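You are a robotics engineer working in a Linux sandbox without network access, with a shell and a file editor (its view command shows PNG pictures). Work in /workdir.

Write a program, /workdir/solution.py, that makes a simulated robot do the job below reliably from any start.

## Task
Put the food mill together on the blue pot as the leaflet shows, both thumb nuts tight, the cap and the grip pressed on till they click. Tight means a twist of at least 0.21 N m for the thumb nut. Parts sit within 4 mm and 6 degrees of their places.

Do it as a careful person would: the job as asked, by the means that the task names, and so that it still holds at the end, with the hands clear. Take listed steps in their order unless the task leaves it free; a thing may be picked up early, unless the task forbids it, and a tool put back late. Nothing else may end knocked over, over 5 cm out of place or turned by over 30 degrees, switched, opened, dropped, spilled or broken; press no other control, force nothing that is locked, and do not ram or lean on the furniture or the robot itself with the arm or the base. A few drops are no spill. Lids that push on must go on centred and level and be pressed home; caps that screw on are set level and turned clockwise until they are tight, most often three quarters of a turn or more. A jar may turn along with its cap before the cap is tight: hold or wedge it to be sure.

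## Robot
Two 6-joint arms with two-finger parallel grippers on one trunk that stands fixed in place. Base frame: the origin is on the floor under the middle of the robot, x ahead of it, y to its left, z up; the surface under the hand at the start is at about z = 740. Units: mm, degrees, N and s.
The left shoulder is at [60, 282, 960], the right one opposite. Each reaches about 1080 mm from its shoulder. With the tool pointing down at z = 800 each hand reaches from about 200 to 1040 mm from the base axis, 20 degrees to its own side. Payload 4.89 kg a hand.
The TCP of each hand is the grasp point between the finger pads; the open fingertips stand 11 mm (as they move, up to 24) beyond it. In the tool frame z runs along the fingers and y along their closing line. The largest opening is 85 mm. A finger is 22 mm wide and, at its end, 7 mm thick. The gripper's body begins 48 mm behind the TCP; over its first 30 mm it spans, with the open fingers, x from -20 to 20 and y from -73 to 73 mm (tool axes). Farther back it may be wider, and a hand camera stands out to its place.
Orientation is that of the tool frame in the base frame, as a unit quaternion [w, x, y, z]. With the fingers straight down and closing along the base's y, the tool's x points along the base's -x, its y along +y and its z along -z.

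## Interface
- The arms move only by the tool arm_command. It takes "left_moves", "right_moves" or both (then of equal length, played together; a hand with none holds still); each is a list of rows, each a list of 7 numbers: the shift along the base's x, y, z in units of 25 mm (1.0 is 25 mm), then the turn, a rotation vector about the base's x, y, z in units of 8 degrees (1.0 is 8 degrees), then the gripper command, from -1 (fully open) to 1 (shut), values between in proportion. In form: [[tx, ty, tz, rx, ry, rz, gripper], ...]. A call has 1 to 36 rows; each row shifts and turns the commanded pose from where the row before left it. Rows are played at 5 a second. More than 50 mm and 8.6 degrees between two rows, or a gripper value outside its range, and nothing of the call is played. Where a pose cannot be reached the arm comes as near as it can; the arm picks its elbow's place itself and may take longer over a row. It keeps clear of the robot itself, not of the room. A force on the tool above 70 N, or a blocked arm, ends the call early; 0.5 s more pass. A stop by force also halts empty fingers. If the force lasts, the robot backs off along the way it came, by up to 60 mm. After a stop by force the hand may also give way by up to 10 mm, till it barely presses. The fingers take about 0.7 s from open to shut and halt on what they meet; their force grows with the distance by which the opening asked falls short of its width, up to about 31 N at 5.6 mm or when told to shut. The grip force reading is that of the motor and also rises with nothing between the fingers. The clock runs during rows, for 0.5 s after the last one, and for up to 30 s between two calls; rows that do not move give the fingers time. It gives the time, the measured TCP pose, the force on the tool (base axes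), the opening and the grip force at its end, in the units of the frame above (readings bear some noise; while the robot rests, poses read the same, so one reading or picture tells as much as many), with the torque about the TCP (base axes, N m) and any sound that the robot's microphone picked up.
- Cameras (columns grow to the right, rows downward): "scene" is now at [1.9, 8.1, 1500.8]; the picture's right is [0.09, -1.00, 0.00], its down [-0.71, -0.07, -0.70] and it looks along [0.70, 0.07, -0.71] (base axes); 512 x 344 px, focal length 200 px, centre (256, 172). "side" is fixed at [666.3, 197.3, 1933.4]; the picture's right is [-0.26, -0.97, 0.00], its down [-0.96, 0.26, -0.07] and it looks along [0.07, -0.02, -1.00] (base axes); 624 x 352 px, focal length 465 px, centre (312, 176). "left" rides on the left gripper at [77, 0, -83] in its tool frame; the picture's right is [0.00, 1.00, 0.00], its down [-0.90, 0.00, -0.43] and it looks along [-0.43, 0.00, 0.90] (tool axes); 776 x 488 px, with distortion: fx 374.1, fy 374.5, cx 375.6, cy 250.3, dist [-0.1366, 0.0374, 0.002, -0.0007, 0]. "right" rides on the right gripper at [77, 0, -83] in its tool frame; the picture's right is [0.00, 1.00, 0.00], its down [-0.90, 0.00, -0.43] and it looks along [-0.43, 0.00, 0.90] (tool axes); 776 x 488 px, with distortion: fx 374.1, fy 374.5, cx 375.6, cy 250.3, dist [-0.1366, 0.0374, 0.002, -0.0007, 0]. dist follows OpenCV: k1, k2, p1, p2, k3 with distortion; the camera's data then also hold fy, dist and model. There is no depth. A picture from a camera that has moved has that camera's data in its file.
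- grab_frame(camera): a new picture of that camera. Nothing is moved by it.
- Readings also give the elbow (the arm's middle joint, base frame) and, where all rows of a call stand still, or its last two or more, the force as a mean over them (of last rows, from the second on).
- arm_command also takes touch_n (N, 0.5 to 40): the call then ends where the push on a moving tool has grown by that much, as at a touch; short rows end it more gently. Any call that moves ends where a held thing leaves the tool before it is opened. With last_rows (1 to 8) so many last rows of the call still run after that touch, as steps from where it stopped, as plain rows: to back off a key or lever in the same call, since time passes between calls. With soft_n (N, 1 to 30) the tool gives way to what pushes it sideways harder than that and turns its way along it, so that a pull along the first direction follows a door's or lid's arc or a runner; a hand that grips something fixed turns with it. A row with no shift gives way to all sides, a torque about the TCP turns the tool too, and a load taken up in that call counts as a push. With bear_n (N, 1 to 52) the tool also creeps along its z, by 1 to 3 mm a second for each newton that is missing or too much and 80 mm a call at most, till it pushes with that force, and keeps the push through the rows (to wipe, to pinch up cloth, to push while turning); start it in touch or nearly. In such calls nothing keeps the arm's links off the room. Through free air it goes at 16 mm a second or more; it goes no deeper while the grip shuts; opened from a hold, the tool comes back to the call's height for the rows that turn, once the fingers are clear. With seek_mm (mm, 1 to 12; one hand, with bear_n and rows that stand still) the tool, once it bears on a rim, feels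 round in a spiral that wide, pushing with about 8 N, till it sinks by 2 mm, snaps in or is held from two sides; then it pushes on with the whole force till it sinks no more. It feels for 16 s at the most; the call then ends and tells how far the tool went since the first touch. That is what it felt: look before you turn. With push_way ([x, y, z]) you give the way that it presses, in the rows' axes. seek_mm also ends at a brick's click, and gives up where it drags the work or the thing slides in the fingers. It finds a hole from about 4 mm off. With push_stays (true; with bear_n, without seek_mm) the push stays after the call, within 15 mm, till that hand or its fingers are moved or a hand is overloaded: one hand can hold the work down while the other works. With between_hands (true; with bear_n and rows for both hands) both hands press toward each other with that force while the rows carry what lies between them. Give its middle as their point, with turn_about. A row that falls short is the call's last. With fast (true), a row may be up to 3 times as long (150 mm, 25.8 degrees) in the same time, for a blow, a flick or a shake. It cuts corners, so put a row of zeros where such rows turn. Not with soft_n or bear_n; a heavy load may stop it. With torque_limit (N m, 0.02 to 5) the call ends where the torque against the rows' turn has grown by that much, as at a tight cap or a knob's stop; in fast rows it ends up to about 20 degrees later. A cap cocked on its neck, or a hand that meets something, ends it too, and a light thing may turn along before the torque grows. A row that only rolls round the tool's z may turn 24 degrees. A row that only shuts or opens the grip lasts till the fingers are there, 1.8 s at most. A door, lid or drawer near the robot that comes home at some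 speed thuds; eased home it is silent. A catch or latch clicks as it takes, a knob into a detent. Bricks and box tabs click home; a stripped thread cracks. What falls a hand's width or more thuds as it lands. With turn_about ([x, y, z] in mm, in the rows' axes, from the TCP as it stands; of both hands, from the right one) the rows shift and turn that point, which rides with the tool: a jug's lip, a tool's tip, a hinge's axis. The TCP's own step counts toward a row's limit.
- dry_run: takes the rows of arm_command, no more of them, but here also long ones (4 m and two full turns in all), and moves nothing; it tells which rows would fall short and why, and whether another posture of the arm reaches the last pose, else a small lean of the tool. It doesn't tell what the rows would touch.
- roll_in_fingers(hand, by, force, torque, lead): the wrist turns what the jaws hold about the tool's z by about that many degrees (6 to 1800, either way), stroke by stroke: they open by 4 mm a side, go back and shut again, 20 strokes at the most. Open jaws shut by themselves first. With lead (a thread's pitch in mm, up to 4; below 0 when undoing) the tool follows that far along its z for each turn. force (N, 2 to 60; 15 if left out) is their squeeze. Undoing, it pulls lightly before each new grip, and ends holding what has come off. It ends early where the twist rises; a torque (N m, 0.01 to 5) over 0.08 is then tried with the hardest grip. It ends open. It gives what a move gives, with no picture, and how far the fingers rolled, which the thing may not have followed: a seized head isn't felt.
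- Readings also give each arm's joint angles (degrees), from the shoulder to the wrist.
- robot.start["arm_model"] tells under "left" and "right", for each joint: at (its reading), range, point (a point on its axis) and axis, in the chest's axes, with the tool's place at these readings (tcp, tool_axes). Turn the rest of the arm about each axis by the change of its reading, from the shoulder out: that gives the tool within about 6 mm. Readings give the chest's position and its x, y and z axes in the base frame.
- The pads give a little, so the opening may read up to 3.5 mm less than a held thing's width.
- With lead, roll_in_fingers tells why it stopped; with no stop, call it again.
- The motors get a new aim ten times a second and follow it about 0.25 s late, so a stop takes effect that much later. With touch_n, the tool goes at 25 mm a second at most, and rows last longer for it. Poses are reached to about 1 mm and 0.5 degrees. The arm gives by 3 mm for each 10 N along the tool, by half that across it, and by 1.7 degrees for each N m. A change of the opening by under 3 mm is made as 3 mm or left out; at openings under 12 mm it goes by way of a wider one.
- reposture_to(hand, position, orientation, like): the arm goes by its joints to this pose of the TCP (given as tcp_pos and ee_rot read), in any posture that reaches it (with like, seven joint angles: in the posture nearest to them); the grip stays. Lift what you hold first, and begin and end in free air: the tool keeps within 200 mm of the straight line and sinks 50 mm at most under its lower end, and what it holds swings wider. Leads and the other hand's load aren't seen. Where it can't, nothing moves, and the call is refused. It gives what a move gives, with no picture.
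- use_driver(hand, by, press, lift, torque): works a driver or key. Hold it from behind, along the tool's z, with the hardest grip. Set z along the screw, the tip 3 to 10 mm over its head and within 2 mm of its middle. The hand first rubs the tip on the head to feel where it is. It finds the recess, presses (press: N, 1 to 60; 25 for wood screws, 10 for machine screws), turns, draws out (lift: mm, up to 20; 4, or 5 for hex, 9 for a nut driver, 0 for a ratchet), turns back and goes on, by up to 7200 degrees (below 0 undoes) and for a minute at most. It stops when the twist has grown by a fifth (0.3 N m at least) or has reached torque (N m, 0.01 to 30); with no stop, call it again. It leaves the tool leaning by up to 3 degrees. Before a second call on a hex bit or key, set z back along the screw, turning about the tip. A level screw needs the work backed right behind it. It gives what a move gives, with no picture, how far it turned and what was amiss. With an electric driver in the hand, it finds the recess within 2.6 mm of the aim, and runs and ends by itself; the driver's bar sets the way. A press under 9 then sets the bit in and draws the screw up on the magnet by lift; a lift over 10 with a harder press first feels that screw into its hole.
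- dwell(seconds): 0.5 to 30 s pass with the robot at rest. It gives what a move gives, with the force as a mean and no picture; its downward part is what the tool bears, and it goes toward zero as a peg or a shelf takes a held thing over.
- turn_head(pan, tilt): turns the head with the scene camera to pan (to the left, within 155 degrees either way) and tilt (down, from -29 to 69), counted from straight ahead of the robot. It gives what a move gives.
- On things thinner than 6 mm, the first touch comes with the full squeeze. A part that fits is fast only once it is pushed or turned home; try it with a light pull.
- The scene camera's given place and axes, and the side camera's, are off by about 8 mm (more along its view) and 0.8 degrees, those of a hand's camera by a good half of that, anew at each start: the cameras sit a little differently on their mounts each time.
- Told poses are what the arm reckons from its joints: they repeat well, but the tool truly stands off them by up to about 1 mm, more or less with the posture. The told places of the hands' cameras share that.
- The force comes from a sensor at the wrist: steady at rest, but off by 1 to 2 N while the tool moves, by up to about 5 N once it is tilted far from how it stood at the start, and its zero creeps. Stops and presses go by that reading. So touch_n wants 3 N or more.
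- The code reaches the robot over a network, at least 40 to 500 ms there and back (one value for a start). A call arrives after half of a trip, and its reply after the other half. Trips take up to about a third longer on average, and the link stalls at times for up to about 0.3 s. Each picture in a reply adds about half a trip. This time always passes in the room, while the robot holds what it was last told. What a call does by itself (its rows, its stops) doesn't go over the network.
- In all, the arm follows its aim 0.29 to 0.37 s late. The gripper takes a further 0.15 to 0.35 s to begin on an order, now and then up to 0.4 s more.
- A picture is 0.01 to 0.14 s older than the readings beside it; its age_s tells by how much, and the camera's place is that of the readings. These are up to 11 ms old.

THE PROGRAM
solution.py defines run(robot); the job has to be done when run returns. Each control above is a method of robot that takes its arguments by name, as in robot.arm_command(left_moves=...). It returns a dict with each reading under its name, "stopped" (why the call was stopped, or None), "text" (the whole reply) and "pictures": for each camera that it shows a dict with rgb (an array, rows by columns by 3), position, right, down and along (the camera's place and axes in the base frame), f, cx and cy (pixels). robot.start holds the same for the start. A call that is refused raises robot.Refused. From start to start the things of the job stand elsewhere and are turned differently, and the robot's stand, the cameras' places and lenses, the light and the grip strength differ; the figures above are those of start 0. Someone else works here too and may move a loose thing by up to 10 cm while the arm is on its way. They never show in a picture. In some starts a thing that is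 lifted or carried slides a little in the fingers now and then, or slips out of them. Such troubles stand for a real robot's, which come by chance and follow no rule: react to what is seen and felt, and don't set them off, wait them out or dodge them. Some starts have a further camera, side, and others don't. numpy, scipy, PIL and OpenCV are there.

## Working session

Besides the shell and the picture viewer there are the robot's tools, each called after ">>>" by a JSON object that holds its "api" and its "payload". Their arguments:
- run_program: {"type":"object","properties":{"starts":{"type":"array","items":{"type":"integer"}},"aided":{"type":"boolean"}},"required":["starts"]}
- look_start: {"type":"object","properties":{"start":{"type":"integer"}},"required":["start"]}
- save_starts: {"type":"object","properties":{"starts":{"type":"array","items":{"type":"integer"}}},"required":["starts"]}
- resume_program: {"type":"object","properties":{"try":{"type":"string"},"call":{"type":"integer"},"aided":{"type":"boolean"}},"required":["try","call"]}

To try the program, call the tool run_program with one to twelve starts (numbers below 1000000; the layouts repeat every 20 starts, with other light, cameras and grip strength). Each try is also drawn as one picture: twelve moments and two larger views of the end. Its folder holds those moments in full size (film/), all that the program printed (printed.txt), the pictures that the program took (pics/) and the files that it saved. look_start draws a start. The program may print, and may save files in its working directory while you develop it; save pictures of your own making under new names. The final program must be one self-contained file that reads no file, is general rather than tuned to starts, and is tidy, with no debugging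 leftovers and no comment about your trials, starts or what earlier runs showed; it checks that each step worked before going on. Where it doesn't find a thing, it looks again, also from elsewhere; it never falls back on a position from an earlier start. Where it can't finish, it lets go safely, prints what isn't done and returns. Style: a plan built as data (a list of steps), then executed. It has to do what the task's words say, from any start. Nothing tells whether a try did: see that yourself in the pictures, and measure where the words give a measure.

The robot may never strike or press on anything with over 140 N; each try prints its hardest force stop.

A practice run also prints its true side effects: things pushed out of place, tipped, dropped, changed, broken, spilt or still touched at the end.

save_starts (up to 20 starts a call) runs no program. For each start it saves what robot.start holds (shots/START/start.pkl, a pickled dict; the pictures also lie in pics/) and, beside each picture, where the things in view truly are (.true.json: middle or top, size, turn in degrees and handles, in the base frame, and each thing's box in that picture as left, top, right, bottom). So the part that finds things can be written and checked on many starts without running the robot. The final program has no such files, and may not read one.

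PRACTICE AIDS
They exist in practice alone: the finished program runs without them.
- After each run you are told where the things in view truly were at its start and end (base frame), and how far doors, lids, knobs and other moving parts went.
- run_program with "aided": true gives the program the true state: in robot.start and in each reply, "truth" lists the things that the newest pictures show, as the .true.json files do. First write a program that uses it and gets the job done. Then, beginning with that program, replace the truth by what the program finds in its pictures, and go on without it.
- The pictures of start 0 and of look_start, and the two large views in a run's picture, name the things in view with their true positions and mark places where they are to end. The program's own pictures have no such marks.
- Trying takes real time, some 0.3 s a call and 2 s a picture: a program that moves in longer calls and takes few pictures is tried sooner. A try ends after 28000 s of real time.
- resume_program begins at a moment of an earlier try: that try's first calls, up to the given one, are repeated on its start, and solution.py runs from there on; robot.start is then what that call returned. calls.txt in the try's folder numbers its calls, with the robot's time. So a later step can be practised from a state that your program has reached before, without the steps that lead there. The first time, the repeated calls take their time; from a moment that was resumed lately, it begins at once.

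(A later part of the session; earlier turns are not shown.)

```bash
cd /workdir; sed -n '/checkpoint bowl/,$p' runs/008_start0/log.txt | cut -c1-330 | head -120
```

```text
#### checkpoint bowl 30
== bring bowl 
== take bowl tilt 0
31 t75  l 11 [168.7 373.8  47.3]  -> [730.4 650.2 885.4] F [-1.5 -0.2  0.9] T 0.00 -0.16 0.01 w 24.4 left joints allow a turn about the tool's z of: [230.0, -110.0]
32 look left bowl[873.0, 611.0, 790.0] y29.0 t0
    fit bowl (851.9 650.9 740.0 y28.7 l0.0) moved [ 0.9 -0.2  0.   0.   0.   0. ] sup 0.81
33 t77  l 1 [  5.8  -1.5 -13.5]  -> [735.6 648.7 872.3] F [-1.4  0.1  0.7] T -0.05 -0.13 -0.01 w 24.4 left joints allow a turn about the tool's z of: [230.0, -110.0]
34 t80  l 11 [ 18.8   0.2 -51.7] {'touch_n': 6} -> [754.2 648.3 820.1] F [-1.6  0.1  1. ] T -0.05 -0.15 -0.02 w 24.4 left joints allow a turn about the tool's z of: [230.0, -110.0]
35 t82  l 3 [0. 0. 0.]  -> [754.1 648.5 820.2] F [-1.7 -0.2  1.1] T 0.09 0.06 0.06 w 3.6 left joints allow a turn about the tool's z of: [230.0, -110.0]
36 t84  l 5 [-23.9  -0.3  65.8]  -> [730.3 647.9 885.7] F [-1.5 -0.4 -3.1] T 0.09 0.26 -0.01 w 3.6 left joints allow a turn about the tool's z of: [230.0, -110.0]
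37 t91  l 33 [ 113.5 -337.1   37.2]  -> [844.6 310.6 923.1] F [ 1.2 -0.5 -4.9] T 0.37 -0.05 -0.04 w 4.0 left joints allow a turn about the tool's z of: [130.0, -210.0]
#### checkpoint fixbowl 37
== lay bowl 
== line_up bowl 
38 look left bowl[760.0, 220.0, 892.0] y-86.0 t1
    fit bowl (798.6 226.4 843.3 y-90.0 l0.4) moved [0.3 1.1 0.7 0.3 0.2 0.1] sup 0.27
    fit pot (797.1 224.7 740.0 y-90.8 l0.0) moved [-1.2 -1.9  0.   0.   0.  -0.6] sup 0.48
== line_up -> (843.5 309.2 866.8 y151.1 l159.8)
== lower bowl 
39 t93  l 4 [ -0.2  -1.8 -39.9]  -> [843.6 309.7 883.6] F [ 1.2  0.2 -4.8] T 0.29 -0.04 -0.05 w 4.0 left joints allow a turn about the tool's z of: [130.0, -210.0]
40 t96  l 8 [  0.   0. -19.] {'touch_n': 5} -> [843.8 309.7 869.4] F [ 0.6 -0.2 -4. ] T 0.31 -0.01 -0.08 w 3.6 left joints allow a turn about the tool's z of: [130.0, -210.0]|stopped in row 8 (left hand): the force on the tool changed by as much as was asked; the commanded pose now lies on the row's line, as far along as the too
== lower -> 1.7999999999999545
41 t98  l 3 [0. 0. 0.]  -> [843.8 308.8 869.5] F [ 1.2 -0.4 -1.3] T 0.01 0.20 -0.06 w 22.0 left joints allow a turn about the tool's z of: [130.0, -210.0]
42 t99  l 5 [11.9 21.6 65.5]  -> [855.6 330.9 935. ] F [ 1.1 -0.3 -1.2] T 0.02 0.18 -0.09 w 22.0 left joints allow a turn about the tool's z of: [130.0, -210.0]
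== check bowl 
43 t101  l 4 [ -58.5 -106.1   65.9]  -> [ 796.6  225.4 1001. ] F [-0.6  0.  -0.3] T 0.01 -0.07 -0.01 w 84.8 left joints allow a turn about the tool's z of: [130.0, -210.0]
44 look left bowl[756.0, 222.0, 840.0] y-88.0 t0
45 t104  l 12 [ 0.9 -0.4 -1.4]  -> [797.9 224.9 999.9] F [-0.1  0.1  0.2] T -0.01 0.02 -0.01 w 84.8 left joints allow a turn about the tool's z of: [220.0, -120.0]
46 look left bowl[756.0, 222.0, 840.0] y-88.0 t0
    fit bowl (800.6 223.9 786.7 y-90.5 l2.5) moved [ 4.  -0.5 -3.8 -0.7 -2.7  0.4] sup 0.40
    fit bowl (802.0 223.9 783.7 y-90.4 l3.0) moved [ 1.4 -0.  -3.   0.2 -0.6  0.1] sup 0.47
== check -> [ 4.9 -0.8 -4.3 -0.8 -2.9  0.5]
#### checkpoint disc 46
== bring disc 
== take disc tilt 0
47 t108  l 12 [  31.7 -225.6 -159.7]  -> [830.3  -1.7 840.6] F [ 0.1 -0.2  0.3] T 0.03 0.01 0.00 w 32.4 left joints allow a turn about the tool's z of: [160.0, -180.0]
48 look left disc[830.0, -1.0, 751.0] y-82.0 t0
    fit disc (829.4 -0.5 740.0 y-0.0 l0.0) moved [-0.1  0.   0.   0.   0.  -0. ] sup 0.92
49 t110  l 1 [ -0.6   0.7 -14.5]  -> [829.8  -0.4 826. ] F [0.5 0.1 0.8] T -0.01 0.09 0.03 w 32.4 left joints allow a turn about the tool's z of: [160.0, -180.0]
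50 t113  l 11 [  0.  -0. -55.] {'touch_n': 6} -> [829.7  -0.7 770.3] F [0.4 0.  0. ] T 0.02 0.07 0.00 w 32.4 left joints allow a turn about the tool's z of: [160.0, -180.0]
51 t115  l 3 [0. 0. 0.]  -> [829.7  -0.6 770.3] F [ 0.  -0.3  0.3] T 0.03 -0.03 0.01 w 12.0 left joints allow a turn about the tool's z of: [160.0, -180.0]
52 t116  l 5 [ 0.  0. 70.]  -> [829.7  -0.7 840.2] F [ 0.3  0.1 -0.9] T -0.02 0.06 -0.03 w 11.6 left joints allow a turn about the tool's z of: [160.0, -180.0]
53 t121  l 18 [-29.1 224.8  67.2]  -> [801.1 224.2 907.4] F [-0.4 -0.2 -1. ] T 0.01 -0.05 0.00 w 11.6 left joints allow a turn about the tool's z of: [180.0, -170.0]
#### checkpoint fixdisc 53
== lay disc 
== line_up disc 
54 look left disc[802.0, 224.0, 887.0] y-48.0 t3
    fit disc (802.3 224.5 875.4 y-90.4 l3.2) moved [-0.  -0.  -1.4 -0.1 -0.3 -0. ] sup 0.91
    fit bowl (802.4 223.6 783.7 y-90.2 l3.0) moved [ 0.4 -0.3  0.  -0.   0.   0.2] sup 0.36
== line_up -> (800.9 224.0 818.7 y179.8 l177.3)
== lower disc 
55 t124  l 8 [  0.   -0.7 -77.1]  -> [800.6 223.6 831.1] F [-0.3 -0.3 -0.7] T 0.06 -0.03 0.02 w 11.6 left joints allow a turn about the tool's z of: [180.0, -170.0]
56 t126  l 6 [  0.   0. -14.] {'touch_n': 5} -> [800.9 223.5 823.7] F [-0.3  0.   1. ] T 0.10 0.02 0.00 w 11.6 left joints allow a turn about the tool's z of: [180.0, -170.0]|stopped in row 6 (left hand): the force on the tool changed by as much as was asked; the commanded pose now lies on the row's line, as far along as the too
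== lower -> 3.6000000000000227
57 t143  l 2 [0. 0. 0.] {'bear_n': 8, 'seek_mm': 4} -> [800.9 219.2 820.9] F [2.8 6.5 5.8] T 0.18 -0.07 -0.02 w 11.6 left joints allow a turn about the tool's z of: [180.0, -160.0]|the left tool went since the first touch: [-0.1, -4.4, -2.7]
58 t146  l 3 [0. 0. 0.]  -> [800.8 219.4 820.8] F [-0.1  0.1  0. ] T -0.01 0.00 0.00 w 30.8 left joints allow a turn about the tool's z of: [180.0, -170.0]
59 t148  l 5 [-3.5  0.3 69.9]  -> [795.9 216.7 887.9] F [-0.2  0.4 -0.1] T -0.05 -0.04 -0.01 w 30.8 left joints allow a turn about the tool's z of: [180.0, -160.0]
== check disc 
60 t150  l 6 [ -0.6   4.7 110.6]  -> [794.8 221.6 997.9] F [ 0.3 -0.2 -0.3] T 0.04 0.06 -0.02 w 85.2 left joints allow a turn about the tool's z of: [130.0, -210.0]
61 look left disc[801.0, 219.0, 804.0] y-45.0 t0
62 t153  l 12 [2.6 2.4 2.4]  -> [ 797.4  223.9 1000.7] F [-0.2 -0.2 -0.1] T 0.03 -0.02 -0.01 w 85.2 left joints allow a turn about the tool's z of: [220.0, -120.0]
63 look left disc[801.0, 219.0, 804.0] y-45.0 t0
    fit bowl (801.2 221.1 783.9 y-90.5 l1.8) moved [-1.2 -2.5  0.1 -0.8  2.  -0.3] sup 0.49
    fit disc (800.6 219.8 791.4 y-88.9 l1.5) moved [-0.9  2.8  3.2  2.4  0.3 -0. ] sup 0.88
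== check -> [-0.5 -1.4  4.   2.7  0.1  1.6]
#### checkpoint sweeper 63
== bring sweeper 
== take sweeper tilt 0
64 t158  l 10 [-297.   245.4   99.6]  -> [ 500.2  469.2 1100.6] F [ 0.1 -0.5  0. ] T 0.10 0.03 -0.01 w 85.2 left joints allow a turn about the tool's z of: [150.0, -190.0]
65 t162  r 13 [ 326.7  287.4 -207.5]  -> [ 826.9 -182.7  892.9] F [ 0.1  0.3 -0.7] T -0.06 0.02 0.03 w 30.8 right joints allow a turn about the tool's z of: [150.0, -190.0]
66 look right sweeper[827.0, -183.0, 798.0] y-63.0 t0
    fit sweeper (826.3 -182.7 740.0 y-62.7 l0.0) moved [-0.4 -0.1  0.   0.   0.  -0.3] sup 0.85
67 t164  r 1 [ -0.1   0.3 -15.5]  -> [ 827.  -181.8  877.3] F [-0.4  0.5 -0.3] T -0.06 -0.04 0.02 w 30.8 right joints allow a turn about the tool's z of: [150.0, -190.0]
68 t167  r 11 [  0.   0. -55.] {'touch_n': 6} -> [ 827.  -181.7  821.9] F [-0.3  0.5 -0.4] T -0.09 -0.07 0.03 w 30.8 right joints allow a turn about the tool's z of: [150.0, -190.0]
69 t169  r 3 [0. 0. 0.]  -> [ 827.  -181.8  822. ] F [-0.3 -0.2  0.1] T -0.11 -0.03 0.02 w 9.6 right joints allow a turn about the tool's z of: [150.0, -190.0]
70 t171  r 5 [ 0.  0. 70.]  -> [ 826.9 -181.6  891.9] F [-0.1  0.3 -3. ] T -0.05 -0.02 -0.01 w 9.6 right joints allow a turn about the tool's z of: [150.0, -190.0]
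== set_down  
71 t176  r 23 [-24.6 125.1  -0. ]  -> [801.4 -58.  892.5] F [-0.1  0.  -2.6] T 0.00 -0.02 0.02 w 5.2 right joints allow a turn about the tool's z of: [320.0, -20.0]
72 look right sweeper[805.0, -57.0, 813.0] y118.0 t1
    fit sweeper (802.2 -57.7 809.9 y120.0 l0.6) moved [0.5 0.3 0.  0.3 0.8 0. ] sup 0.09
73 t178  r 5 [ -1.2   0.7 -63.9]  -> [803.3 -55.9 870.1] F [-0.3  0.5  0.4] T -0.11 0.02 0.02 w 5.2 right joints allow a turn about the tool's z of: [320.0, -20.0]|stops so far: 1, the hardest at 70 N|stopped in row 5 (right hand): the force on the tool passed its limit at 70 N (the readings are from after the stop); the command
74 t180  r 35 [ -3.1  -1.4 -51.5] {'touch_n': 4} -> [803.4 -55.8 870.1] F [-0.5 -0.1  0. ] T -0.02 -0.05 0.03 w 5.2 right joints allow a turn about the tool's z of: [320.0, -20.0]|stops so far: 1, the hardest at 70 N|stopped in row 3 (right hand): the force on the tool changed by as much as was asked; the commanded pose now lies
75 t181  r 3 [0. 0. 0.]  -> [803.4 -55.8 870.1] F [-0.4  0.3 -0.3] T -0.04 -0.05 0.01 w 22.8 right joints allow a turn about the tool's z of: [320.0, -20.0]|stops so far: 1, the hardest at 70 N
76 t183  r 5 [-1.2 -0.3 70. ]  -> [802.8 -56.  940.2] F [ 0.3  0.3 -0.4] T -0.07 0.04 0.02 w 22.8 right joints allow a turn about the tool's z of: [320.0, -20.0]|stops so far: 1, the hardest at 70 N
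== take sweeper tilt 0
77 t188  r 21 [-302.  -413.8  160. ]  -> [ 499.7 -470.4 1099. ] F [-0.1  0.5  0. ] T -0.10 0.01 0.02 w 22.8 right joints allow a turn about the tool's z of: [200.0, -150.0]|stops so far: 1, the hardest at 70 N
78 t193  l 20 [ 301.7 -527.6 -207.5]  -> [802.7 -59.3 893.3] F [-0.4  0.   0.4] T 0.01 -0.04 0.02 w 30.4 left joints allow a turn about the tool's z of: [50.0, -300.0]|stops so far: 1, the hardest at 70 N
79 look left sweeper[805.0, -56.0, 798.0] y118.0 t0
    fit sweeper (805.8 -54.7 740.0 y118.2 l0.0) moved [ 4.1  2.9  0.   0.   0.  -1.8] sup 0.95
80 t195  l 1 [  3.7   4.  -15.2]  -> [806.2 -55.  878. ] F [0.  0.  0.4] T 0.01 0.01 0.02 w 30.4 left joints allow a turn about the tool's z of: [40.0, -300.0]|stops so far: 1, the hardest at 70 N
81 t198  l 11 [  0.   0. -55.] {'touch_n': 6} -> [806.4 -55.  822.3] F [-0.3 -0.2  0.4] T 0.01 -0.04 0.01 w 30.4 left joints allow a turn about the tool's z of: [40.0, -300.0]|stops so far: 1, the hardest at 70 N
82 t200  l 3 [0. 0. 0.]  -> [806.4 -55.  822.4] F [-0.1 -0.3  0.6] T -0.01 -0.04 0.01 w 10.0 left joints allow a turn about the tool's z of: [40.0, -300.0]|stops so far: 1, the hardest at 70 N
83 t201  l 5 [ 0.  0. 70.]  -> [805.9 -54.9 892.4] F [ 0.1 -0.6 -2. ] T 0.09 0.01 -0.02 w 10.0 left joints allow a turn about the tool's z of: [40.0, -300.0]|stops so far: 1, the hardest at 70 N
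84 t209  l 29 [ -6.4 272.7  74.2]  -> [800.1 217.8 967.1] F [ 0.3 -0.4 -1.7] T 0.04 0.06 0.00 w 10.0 left joints allow a turn about the tool's z of: [180.0, -160.0]|stops so far: 1, the hardest at 70 N
#### checkpoint fixsweeper 84
== lay sweeper 
== line_up sweeper 
85 look left sweeper[802.0, 218.0, 943.0] y-89.0 t2
    fit sweeper (802.0 220.0 885.0 y-89.0 l1.7) moved [ 0.6 -0.1  0.7  0.   0.2  0.2] sup 0.94
    fit bowl (801.4 220.8 783.9 y-91.1 l1.8) moved [ 0.3 -0.3  0.   0.   0.  -0.7] sup 0.49
== line_up -> (798.7 217.9 876.1 y-179.7 l178.4)
== lower sweeper 
86 t212  l 7 [ -1.2  -0.1 -64.8]  -> [798.6 217.4 901.6] F [-0.1  0.  -1.4] T -0.02 -0.01 -0.01 w 10.0 left joints allow a turn about the tool's z of: [180.0, -170.0]|stops so far: 1, the hardest at 70 N
87 t215  l 12 [  0.   0. -29.] {'touch_n': 5} -> [798.6 217.4 877.6] F [0.8 0.  0.8] T 0.02 -0.02 0.02 w 10.0 left joints allow a turn about the tool's z of: [180.0, -170.0]|stops so far: 1, the hardest at 70 N|stopped in row 12 (left hand): the force on the tool changed by as much as was asked; the commanded pose now lies on th
== lower -> 2.0
88 t216  l 3 [0. 0. 0.]  -> [798.6 217.4 877.6] F [ 0.  -0.5  0.3] T 0.07 0.00 0.02 w 27.9 left joints allow a turn about the tool's z of: [180.0, -170.0]|stops so far: 1, the hardest at 70 N
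89 t218  l 5 [-1.3 -1.4 70. ]  -> [797.  216.1 947.9] F [-0.2  0.   0.1] T -0.01 -0.02 -0.01 w 27.9 left joints allow a turn about the tool's z of: [180.0, -170.0]|stops so far: 1, the hardest at 70 N
== check sweeper 
90 t220  l 6 [-0.3  8.3 52. ]  -> [796.5 224.8 999.6] F [-0.3 -0.4  0. ] T 0.05 -0.05 -0.02 w 85.2 left joints allow a turn about the tool's z of: [130.0, -210.0]|stops so far: 1, the hardest at 70 N
91 look left sweeper[801.0, 219.0, 854.0] y-89.0 t0
92 t224  l 12 [ 0.9 -0.5  1.1]  -> [ 797.5  224.6 1001.3] F [-0.1 -0.2  0. ] T 0.03 -0.02 0.00 w 85.2 left joints allow a turn about the tool's z of: [220.0, -120.0]|stops so far: 1, the hardest at 70 N
93 look left sweeper[801.0, 219.0, 854.0] y-89.0 t0
    fit bowl (801.8 221.0 783.1 y-91.0 l1.1) moved [ 0.4  0.1 -0.8  0.9  0.1  0.2] sup 0.46
    fit sweeper (800.9 219.7 794.2 y-89.6 l0.1) moved [-0.4  0.3 -1.2 -1.9  0.7 -0.1] sup 0.88
== check -> [-0.4  0.2  0.8 -1.9  0.7 -0.1]
#### checkpoint spring 93
== bring spring 
== take spring tilt 0
94 t228  l 10 [-224.7 -135.9 -159.6]  -> [572.9  87.8 840.7] F [ 0.4 -0.1  0. ] T 0.03 0.08 0.01 w 39.3 left joints allow a turn about the tool's z of: [160.0, -180.0]|stops so far: 1, the hardest at 70 N
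95 look left spring[574.0, 88.0, 754.0] y18.0 t0
```

```bash
cd /workdir && ls && wc -l src/*.py dev/*.py
```

```text
dev
pics
runs
shots
solution.py
src
start0
  282 src/10_geometry.py
   96 src/20_shapes.py
  219 src/30_fit.py
  169 src/40_find.py
  120 src/50_hand.py
  208 src/60_plan.py
  284 src/70_work.py
   19 src/80_run.py
   41 dev/base0.py
   23 dev/cal.py
   28 dev/det.py
   67 dev/dims.py
   47 dev/dv.py
   63 dev/ld.py
   17 dev/mont.py
   11 dev/plot.py
   66 dev/shapes_param.py
   58 dev/simplan.py
   22 dev/x_collect.py
   59 dev/x_log.py
   12 dev/x_t1.py
 1911 total
```

```bash
cd /workdir && cat src/10_geometry.py src/20_shapes.py
```

```text
import functools
import itertools
import math
from typing import NamedTuple

import cv2
import numpy as np
from scipy import ndimage
from scipy.optimize import least_squares
from scipy.spatial import ConvexHull, cKDTree
from scipy.spatial.transform import Rotation


# ----------------------------------------------------------------------------------------------
# Poses: 4 x 4 matrices, in mm; angles are in degrees
# ----------------------------------------------------------------------------------------------

def shift(x=0.0, y=0.0, z=0.0):
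    pose = np.eye(4)
    pose[:3, 3] = x, y, z
    return pose


def turn(x=0.0, y=0.0, z=0.0):
    """The turn by a rotation vector."""
    pose = np.eye(4)
    pose[:3, :3] = cv2.Rodrigues(np.radians([x, y, z], dtype=float))[0]
    return pose


def inv(pose):
    return np.linalg.inv(pose)


def apply(pose, points):
    return np.asarray(points, float) @ pose[:3, :3].T + pose[:3, 3]


def unit(vectors):
    return vectors / (np.linalg.norm(vectors, axis=-1, keepdims=True) + 1e-12)


def wrap(angle):
    return (angle + 180.0) % 360.0 - 180.0


def heading(pose, axis=0):
    return math.degrees(math.atan2(pose[1, axis], pose[0, axis]))


def lean(pose):
    """The angle between a pose's z and the vertical."""
    return math.degrees(math.acos(np.clip(pose[2, 2], -1, 1)))


def offset(start, end):
    """The shift and the rotation vector that lead from one pose to another."""
    spin = Rotation.from_matrix(end[:3, :3] @ start[:3, :3].T).as_rotvec(degrees=True)
    return np.r_[end[:3, 3] - start[:3, 3], spin]


def nudged(pose, step):
    """The pose after a shift and a turn about its own origin; undoes offset()."""
    moved = turn(*step[3:]) @ pose
    moved[:3, 3] = pose[:3, 3] + step[:3]
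    return moved


def raised(pose, height):
    return shift(z=height) @ pose


def apart(a, b):
    """The level distance between two poses."""
    return math.hypot(*(a[:2, 3] - b[:2, 3]))


# ----------------------------------------------------------------------------------------------
# Solids. Each tells its edges as seen from an eye, which rays it blocks, how far points are from
# it, and gives points spread over its surface.
# ----------------------------------------------------------------------------------------------

CREASE, OUTLINE = 0.4, 1.0      # how much an edge inside a silhouette counts, and one on it
SKIN = 0.4                      # a ray is not blocked by the surface that it starts from


def spaced(a, b, step):
    """From a to b, both included, in steps no longer than `step`."""
    return np.linspace(a, b, 1 + max(1, math.ceil(np.linalg.norm(np.subtract(b, a)) / step)))


def line(a, b, step):
    a, b = np.asarray(a, float), np.asarray(b, float)
    count = max(1, round(np.linalg.norm(b - a) / step))
    share = (np.arange(count)[:, None] + 0.5) / count
    return a + share * (b - a), np.tile(unit(b - a), (count, 1))


def stack(curves):
    points, tangents, weights = zip(*curves)
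    weights = [np.broadcast_to(w, len(p)) for w, p in zip(weights, points)]
    return np.vstack(points), np.vstack(tangents), np.concatenate(weights)


class Box:
    def __init__(self, xs, ys, zs, at=np.eye(4), drawn=True):
        self.low, self.high = np.array([sorted(xs), sorted(ys), sorted(zs)], float).T
        self.at, self.drawn = at, drawn

    def edges(self, eye, step):
        facing = np.array([eye < self.low, eye > self.high])
        bounds = np.array([self.low, self.high])
        curves = []
        for axis in range(3):
            u, v = (axis + 1) % 3, (axis + 2) % 3
            for i, j in ((0, 0), (0, 1), (1, 0), (1, 1)):
                ends = bounds.copy()
                ends[:, u], ends[:, v] = bounds[i, u], bounds[j, v]
                lit = int(facing[i, u]) + int(facing[j, v])
                curves.append((*line(*ends, step), (0.0, OUTLINE, CREASE)[lit]))
        return stack(curves)

    def blocks(self, starts, ways):
        ways = np.where(np.abs(ways) < 1e-9, 1e-9, ways)
        a, b = (self.low - starts) / ways, (self.high - starts) / ways
        enter, leave = np.minimum(a, b).max(1), np.maximum(a, b).min(1)
        return (leave > SKIN) & (leave > enter + 0.05)

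    def gap(self, points):
        beyond = np.maximum(self.low - points, points - self.high)
        return np.linalg.norm(np.maximum(beyond, 0), axis=-1)

    def surface(self, step):
        axes = [spaced(low, high, step) for low, high in zip(self.low, self.high)]
        points = np.stack(np.meshgrid(*axes), -1).reshape(-1, 3)
        return points[((points == self.low) | (points == self.high)).any(1)]


class Lathe:
    """A turned solid. Its section is a loop of (radius, height) that runs up the outer side."""

    def __init__(self, section, at=np.eye(4), drawn=True):
        self.at, self.drawn = at, drawn
        self.a = np.array(section, float)
        self.b = np.roll(self.a, -1, 0)
        self.normals = unit((self.b - self.a)[:, ::-1] * [1, -1])

    def edges(self, eye, step):
        away, bearing = math.hypot(eye[0], eye[1]) + 1e-9, math.atan2(eye[1], eye[0])
        curves = []
        for k, ((r, z), (r2, z2)) in enumerate(zip(self.a, self.b)):
            before, after = self.normals[k - 1], self.normals[k]
            if r > 0:
                count = max(8, round(2 * math.pi * r / step))
                angle = np.arange(count) * 2 * math.pi / count
                cos, sin = np.cos(angle), np.sin(angle)
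                sight = np.c_[eye[0] * cos + eye[1] * sin - r, np.full(count, eye[2] - z)]
                lit = (sight @ before > 0).astype(int) + (sight @ after > 0)
                weight = np.array([0.0, OUTLINE, CREASE * (before @ after < 0.8)])[lit]
                curves.append((np.c_[r * cos, r * sin, np.full(count, z)],
                               np.c_[-sin, cos, np.zeros(count)], weight))
            if abs(after[0]) > 1e-3 and max(r, r2) > 0:
                cos = (r - after[1] * (eye[2] - z) / after[0]) / away
                for side in (-1, 1):
                    angle = bearing + side * math.acos(np.clip(cos, -1, 1))
                    out = np.array([math.cos(angle), math.sin(angle)])
                    seen = abs(cos) < 1 and after[0] > 0
                    curves.append((*line([*out * r, z], [*out * r2, z2], step), OUTLINE * seen))
        return stack(curves)

    def blocks(self, starts, ways):
        hit = np.zeros(len(starts), bool)
        rise = np.where(np.abs(ways[:, 2]) < 1e-9, 1e-9, ways[:, 2])
        for (r, z), (r2, z2) in zip(self.a, self.b):
            if z == z2:
                t = (z - starts[:, 2]) / rise
                radius = np.linalg.norm(starts[:, :2] + t[:, None] * ways[:, :2], axis=1)
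                hit |= (t > SKIN) & (radius > min(r, r2)) & (radius < max(r, r2))
            elif max(r, r2) > 0:
                slope = (r2 - r) / (z2 - z)
                here = r + slope * (starts[:, 2] - z)
                a = (ways[:, :2] ** 2).sum(1) - (slope * rise) ** 2 + 1e-12
                b = (starts[:, :2] * ways[:, :2]).sum(1) - here * slope * rise
                root = b * b - a * ((starts[:, :2] ** 2).sum(1) - here ** 2)
                for side in (-1, 1):
                    t = (side * np.sqrt(np.abs(root)) - b) / a
                    share = (starts[:, 2] + t * rise - z) / (z2 - z)
                    hit |= (root > 1e-6) & (t > SKIN) & (share > 0) & (share < 1)
        return hit

    def gap(self, points):
        flat = np.stack([np.hypot(points[..., 0], points[..., 1]), points[..., 2]], -1)[..., None, :]
        along = self.b - self.a
        share = np.clip(((flat - self.a) * along).sum(-1) / (along ** 2).sum(-1), 0, 1)
        return np.linalg.norm(flat - self.a - share[..., None] * along, axis=-1).min(-1)

    def surface(self, step):
        rings = []
        for r, z in np.vstack([spaced(a, b, step)[:-1] for a, b in zip(self.a, self.b)]):
            angle = np.linspace(0, 2 * math.pi, 2 + round(2 * math.pi * r / step))[:-1]
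            rings.append(np.c_[r * np.cos(angle), r * np.sin(angle), np.full(len(angle), z)])
        return np.vstack(rings)


class Blade(Lathe):
    """A spiral plate that climbs from `low` to `high` over `sweep` degrees, starting at x."""

    def __init__(self, inner, outer, low, high, sweep):
        super().__init__([(inner, 0), (outer, 0), (outer, high), (inner, high)])
        self.inner, self.outer, self.low, self.high = inner, outer, low, high
        self.sweep = math.radians(sweep)

    def point(self, radius, angle):
        height = self.low + (self.high - self.low) * angle / self.sweep
        return np.stack([radius * np.cos(angle), radius * np.sin(angle), height], -1)

    def edges(self, eye, step):
        angle = np.linspace(0, self.sweep, round(self.outer * self.sweep / step))
        rim = self.point(self.outer, angle)
        curves = [(rim, unit(self.point(self.outer, angle + 1e-3) - rim), OUTLINE)]
        for end in (0.0, self.sweep):
            ends = self.point(self.inner, end), self.point(self.outer, end)
            curves.append((*line(*ends, step), OUTLINE))
        return stack(curves)

    def blocks(self, starts, ways):
        hit = np.zeros(len(starts), bool)
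        rise = np.where(np.abs(ways[:, 2]) < 1e-9, 1e-9, ways[:, 2])
        for height in np.linspace(self.low, self.high, 12):
            t = (height - starts[:, 2]) / rise
            x, y = (starts[:, :2] + t[:, None] * ways[:, :2]).T
            angle, radius = np.arctan2(y, x) % (2 * math.pi), np.hypot(x, y)
            level = np.abs(self.point(1.0, angle)[:, 2] - height) < 1.3
            hit |= (t > 5) & level & (radius < self.outer) & (angle < self.sweep)
        return hit

    def surface(self, step):
        return np.vstack([self.point(r, spaced(0.0, self.sweep, step / r))
                          for r in spaced(self.inner, self.outer, step)])


class Lines:
    """Straight edges that are always in sight, with no body behind them."""
    at, drawn = np.eye(4), True

    def __init__(self, ends):
        self.ends = ends

    def edges(self, eye, step):
        return stack([(*line(a, b, step), OUTLINE) for a, b in self.ends])

    def blocks(self, starts, ways):
        return np.zeros(len(starts), bool)

    def surface(self, step):
        return np.vstack([spaced(a, b, step) for a, b in self.ends])


def rod(radius, low, high, **more):
    return Lathe([(0, low), (radius, low), (radius, high), (0, high)], **more)


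def tube(inner, outer, height, **more):
    return Lathe([(inner, 0), (outer, 0), (outer, height), (inner, height)], **more)


def surface(solids, step):
    return np.vstack([apply(solid.at, solid.surface(step)) for solid in solids])


def blocked(solids, pose, points, eye):
    """Which of the points do these solids, standing at `pose`, hide from the eye?"""
    hidden = np.zeros(len(points), bool)
    for solid in solids:
        back = inv(pose @ solid.at)
        starts = apply(back, points)
        hidden |= solid.blocks(starts, unit(apply(back, eye) - starts))
    return hidden


def gap(solids, pose, points):
    return np.min([solid.gap(apply(inv(pose @ solid.at), points)) for solid in solids], 0)


# ----------------------------------------------------------------------------------------------
# The shapes of the hand and of the things. A part's origin is under its axis, at its foot.
# ----------------------------------------------------------------------------------------------

TABLE = 740.0
OPEN = 85.2
SIDES = (-1, 1)
TOLD_MOUNT = shift(76.9, 0, -83.8) @ turn(y=-25.53) @ turn(z=90)     # the camera, in the tool's frame


def tip_reach(width):
    """How far the fingertips stand beyond the TCP at an opening."""
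    return math.sqrt(57.15 ** 2 - (width / 2 - 5.2) ** 2) - 32.6


def pad_outline(shank):
    """The sharp edges of the open fingers in their camera; of the outer ones, `shank` mm."""
    ends = []
    for side in SIDES:
        inner, outer = side * 43.06, side * 49.73
        ends += [((-11.07, inner, -25), (-11.07, inner, 7.5)), ((-7, inner, 11.5), (7, inner, 11.5)),
                 ((10.3, inner + side, 9.6), (10.3, outer - side, 9.6)),
                 ((11.07, outer, 7.5), (11.07, outer, 7.5 - shank))]
    return [Lines(ends)]


def hand_solids(width):
    """What of the hand its own camera sees, a little oversize."""
    tip, half = tip_reach(width), width / 2
    solids = [Box((-30, 30), (-75, 75), (-80, -47))]
    for side in SIDES:
        for wide, near, far, back, front in ((11.7, -0.3, 8, tip - 38, tip + 1.2),
                                             (9, 7, 17, tip - 40, tip - 8),
                                             (19, -0.3, 42, -50, tip - 37)):
            solids.append(Box((-wide, wide), (side * (half + near), side * (half + far)), (back, front)))
    return solids


@functools.cache
def hand_balls(width):
    """The whole hand as balls: rows of centre and radius."""
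    tip, half = tip_reach(width), width / 2
    chains = [((0, 0, -105), (0, 0, -240), 44), ((77, 0, -88), (35, 0, -150), 25),
              ((-50, 0, -135), (-50, 0, -200), 32)]
    for side in SIDES:
        pad, knuckle = side * (half + 3.7), side * (54 + 0.16 * half)
        chains += [((x, pad, tip - 4), (x, pad, tip - 36), 4.2) for x in (-7, 0, 7)]
        chains += [((x, side * (half + 8), tip - 47), (x, side * 13, -78), 10) for x in (-10, 10)]
        chains += [((0, side * (half + 8), tip - 20), (0, side * (half + 11), tip - 42), 8),
                   ((0, side * (half + 22), tip - 51), (0, knuckle, -64 - 0.56 * half), 12)]
    return np.array([(*centre, radius) for a, b, radius in chains for centre in spaced(a, b, 1.2 * radius)])


def along_x(y, z):
    return shift(0, y, z) @ turn(y=90)


def along_y(x, z):
    return shift(x, 0, z) @ turn(x=-90)


SHAPES = {
    "leaflet": [Box((-210, 210), (0, 323), (-0.5, 0), at=shift(z=1.5) @ turn(x=55))],
    "pot": [
        Lathe([(0, 0), (85, 0), (88.5, 6), (89.5, 85), (86.5, 85), (86.5, 9), (82, 3), (0, 3)]),
        *[rod(4.5, -24, 24, at=along_y(124 * side, 72)) for side in SIDES],
        *[rod(4.5, *sorted((88 * side, 113 * side)), at=along_x(35 * y, 72))
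          for side in SIDES for y in SIDES],
        *[rod(5, -8, 8, drawn=False, at=shift(119 * x, 30 * y, 72) @ turn(z=45 * x * y) @ turn(x=90))
          for x in SIDES for y in SIDES]],
    "bowl": [
        Lathe([(53, 0), (63, 0), (84, 36.7), (96.2, 36.7), (96.2, 39.8), (84.2, 39.8), (99.1, 80.5),
               (95.7, 80.5), (81, 40), (60.7, 7), (60.7, 3.5), (53, 3.5)]),
        *[Box((99 * side, 123 * side), (-13.7, 13.7), (76, 80)) for side in SIDES],
        *[rod(3, 80, 101, at=shift(110 * side)) for side in SIDES],
        Box((-8, 8), (-112, -95), (64, 72), drawn=False),
        Lathe([(0, -190), (8, -190), (11, -185), (11, -122), (8.5, -110), (0, -110)], at=along_y(0, 68))],
    "disc": [Lathe([(0, 0), (59.7, 0), (59.7, 2.8), (6, 2.8), (6, 20), (4, 23), (0, 23)])],
    "sweeper": [
        Lathe([(0, 0), (17, 0), (17, 30), (14, 34.2), (4.95, 34.2), (4.95, 89), (0, 89)]),
        Box((-3.35, 3.35), (-3.35, 3.35), (89, 106)), rod(2.5, 106, 117), Blade(17, 56, 3, 25.2, 332)],
    "spring": [tube(7.4, 9.5, 28)],
    "collar": [tube(5.85, 14, 11.3)],
    "bar": [
        Box((-124, 124), (-12, 12), (0, 10)), tube(5.8, 12, 16),
        *[rod(3.87, 9.99, 10, at=shift(110 * side)) for side in SIDES]],
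    "nut": [Lathe([(4, 0), (9, 0), (9, 6), (15.1, 6), (15.1, 15.7), (13.6, 17), (4, 17)])],
    "crank": [
        Box((-12, 12), (-12, 12), (0, 16)), Box((12, 81.5), (-8.4, 8.4), (0.4, 9.5)),
        rod(4, 9.5, 36, at=shift(70)), Box((-3.86, 3.86), (-3.86, 3.86), (15.99, 16))],
    "grip": [Lathe([(4, 0), (12, 0), (12, 28), (15.6, 32.5), (15.6, 39.3), (13.1, 43.2), (0, 46),
                    (0, 26), (4, 26)])],
    "cap": [Lathe([(0, 0), (10.9, 0), (10.9, 14.7), (8, 17.1), (0, 19)])],
}
```

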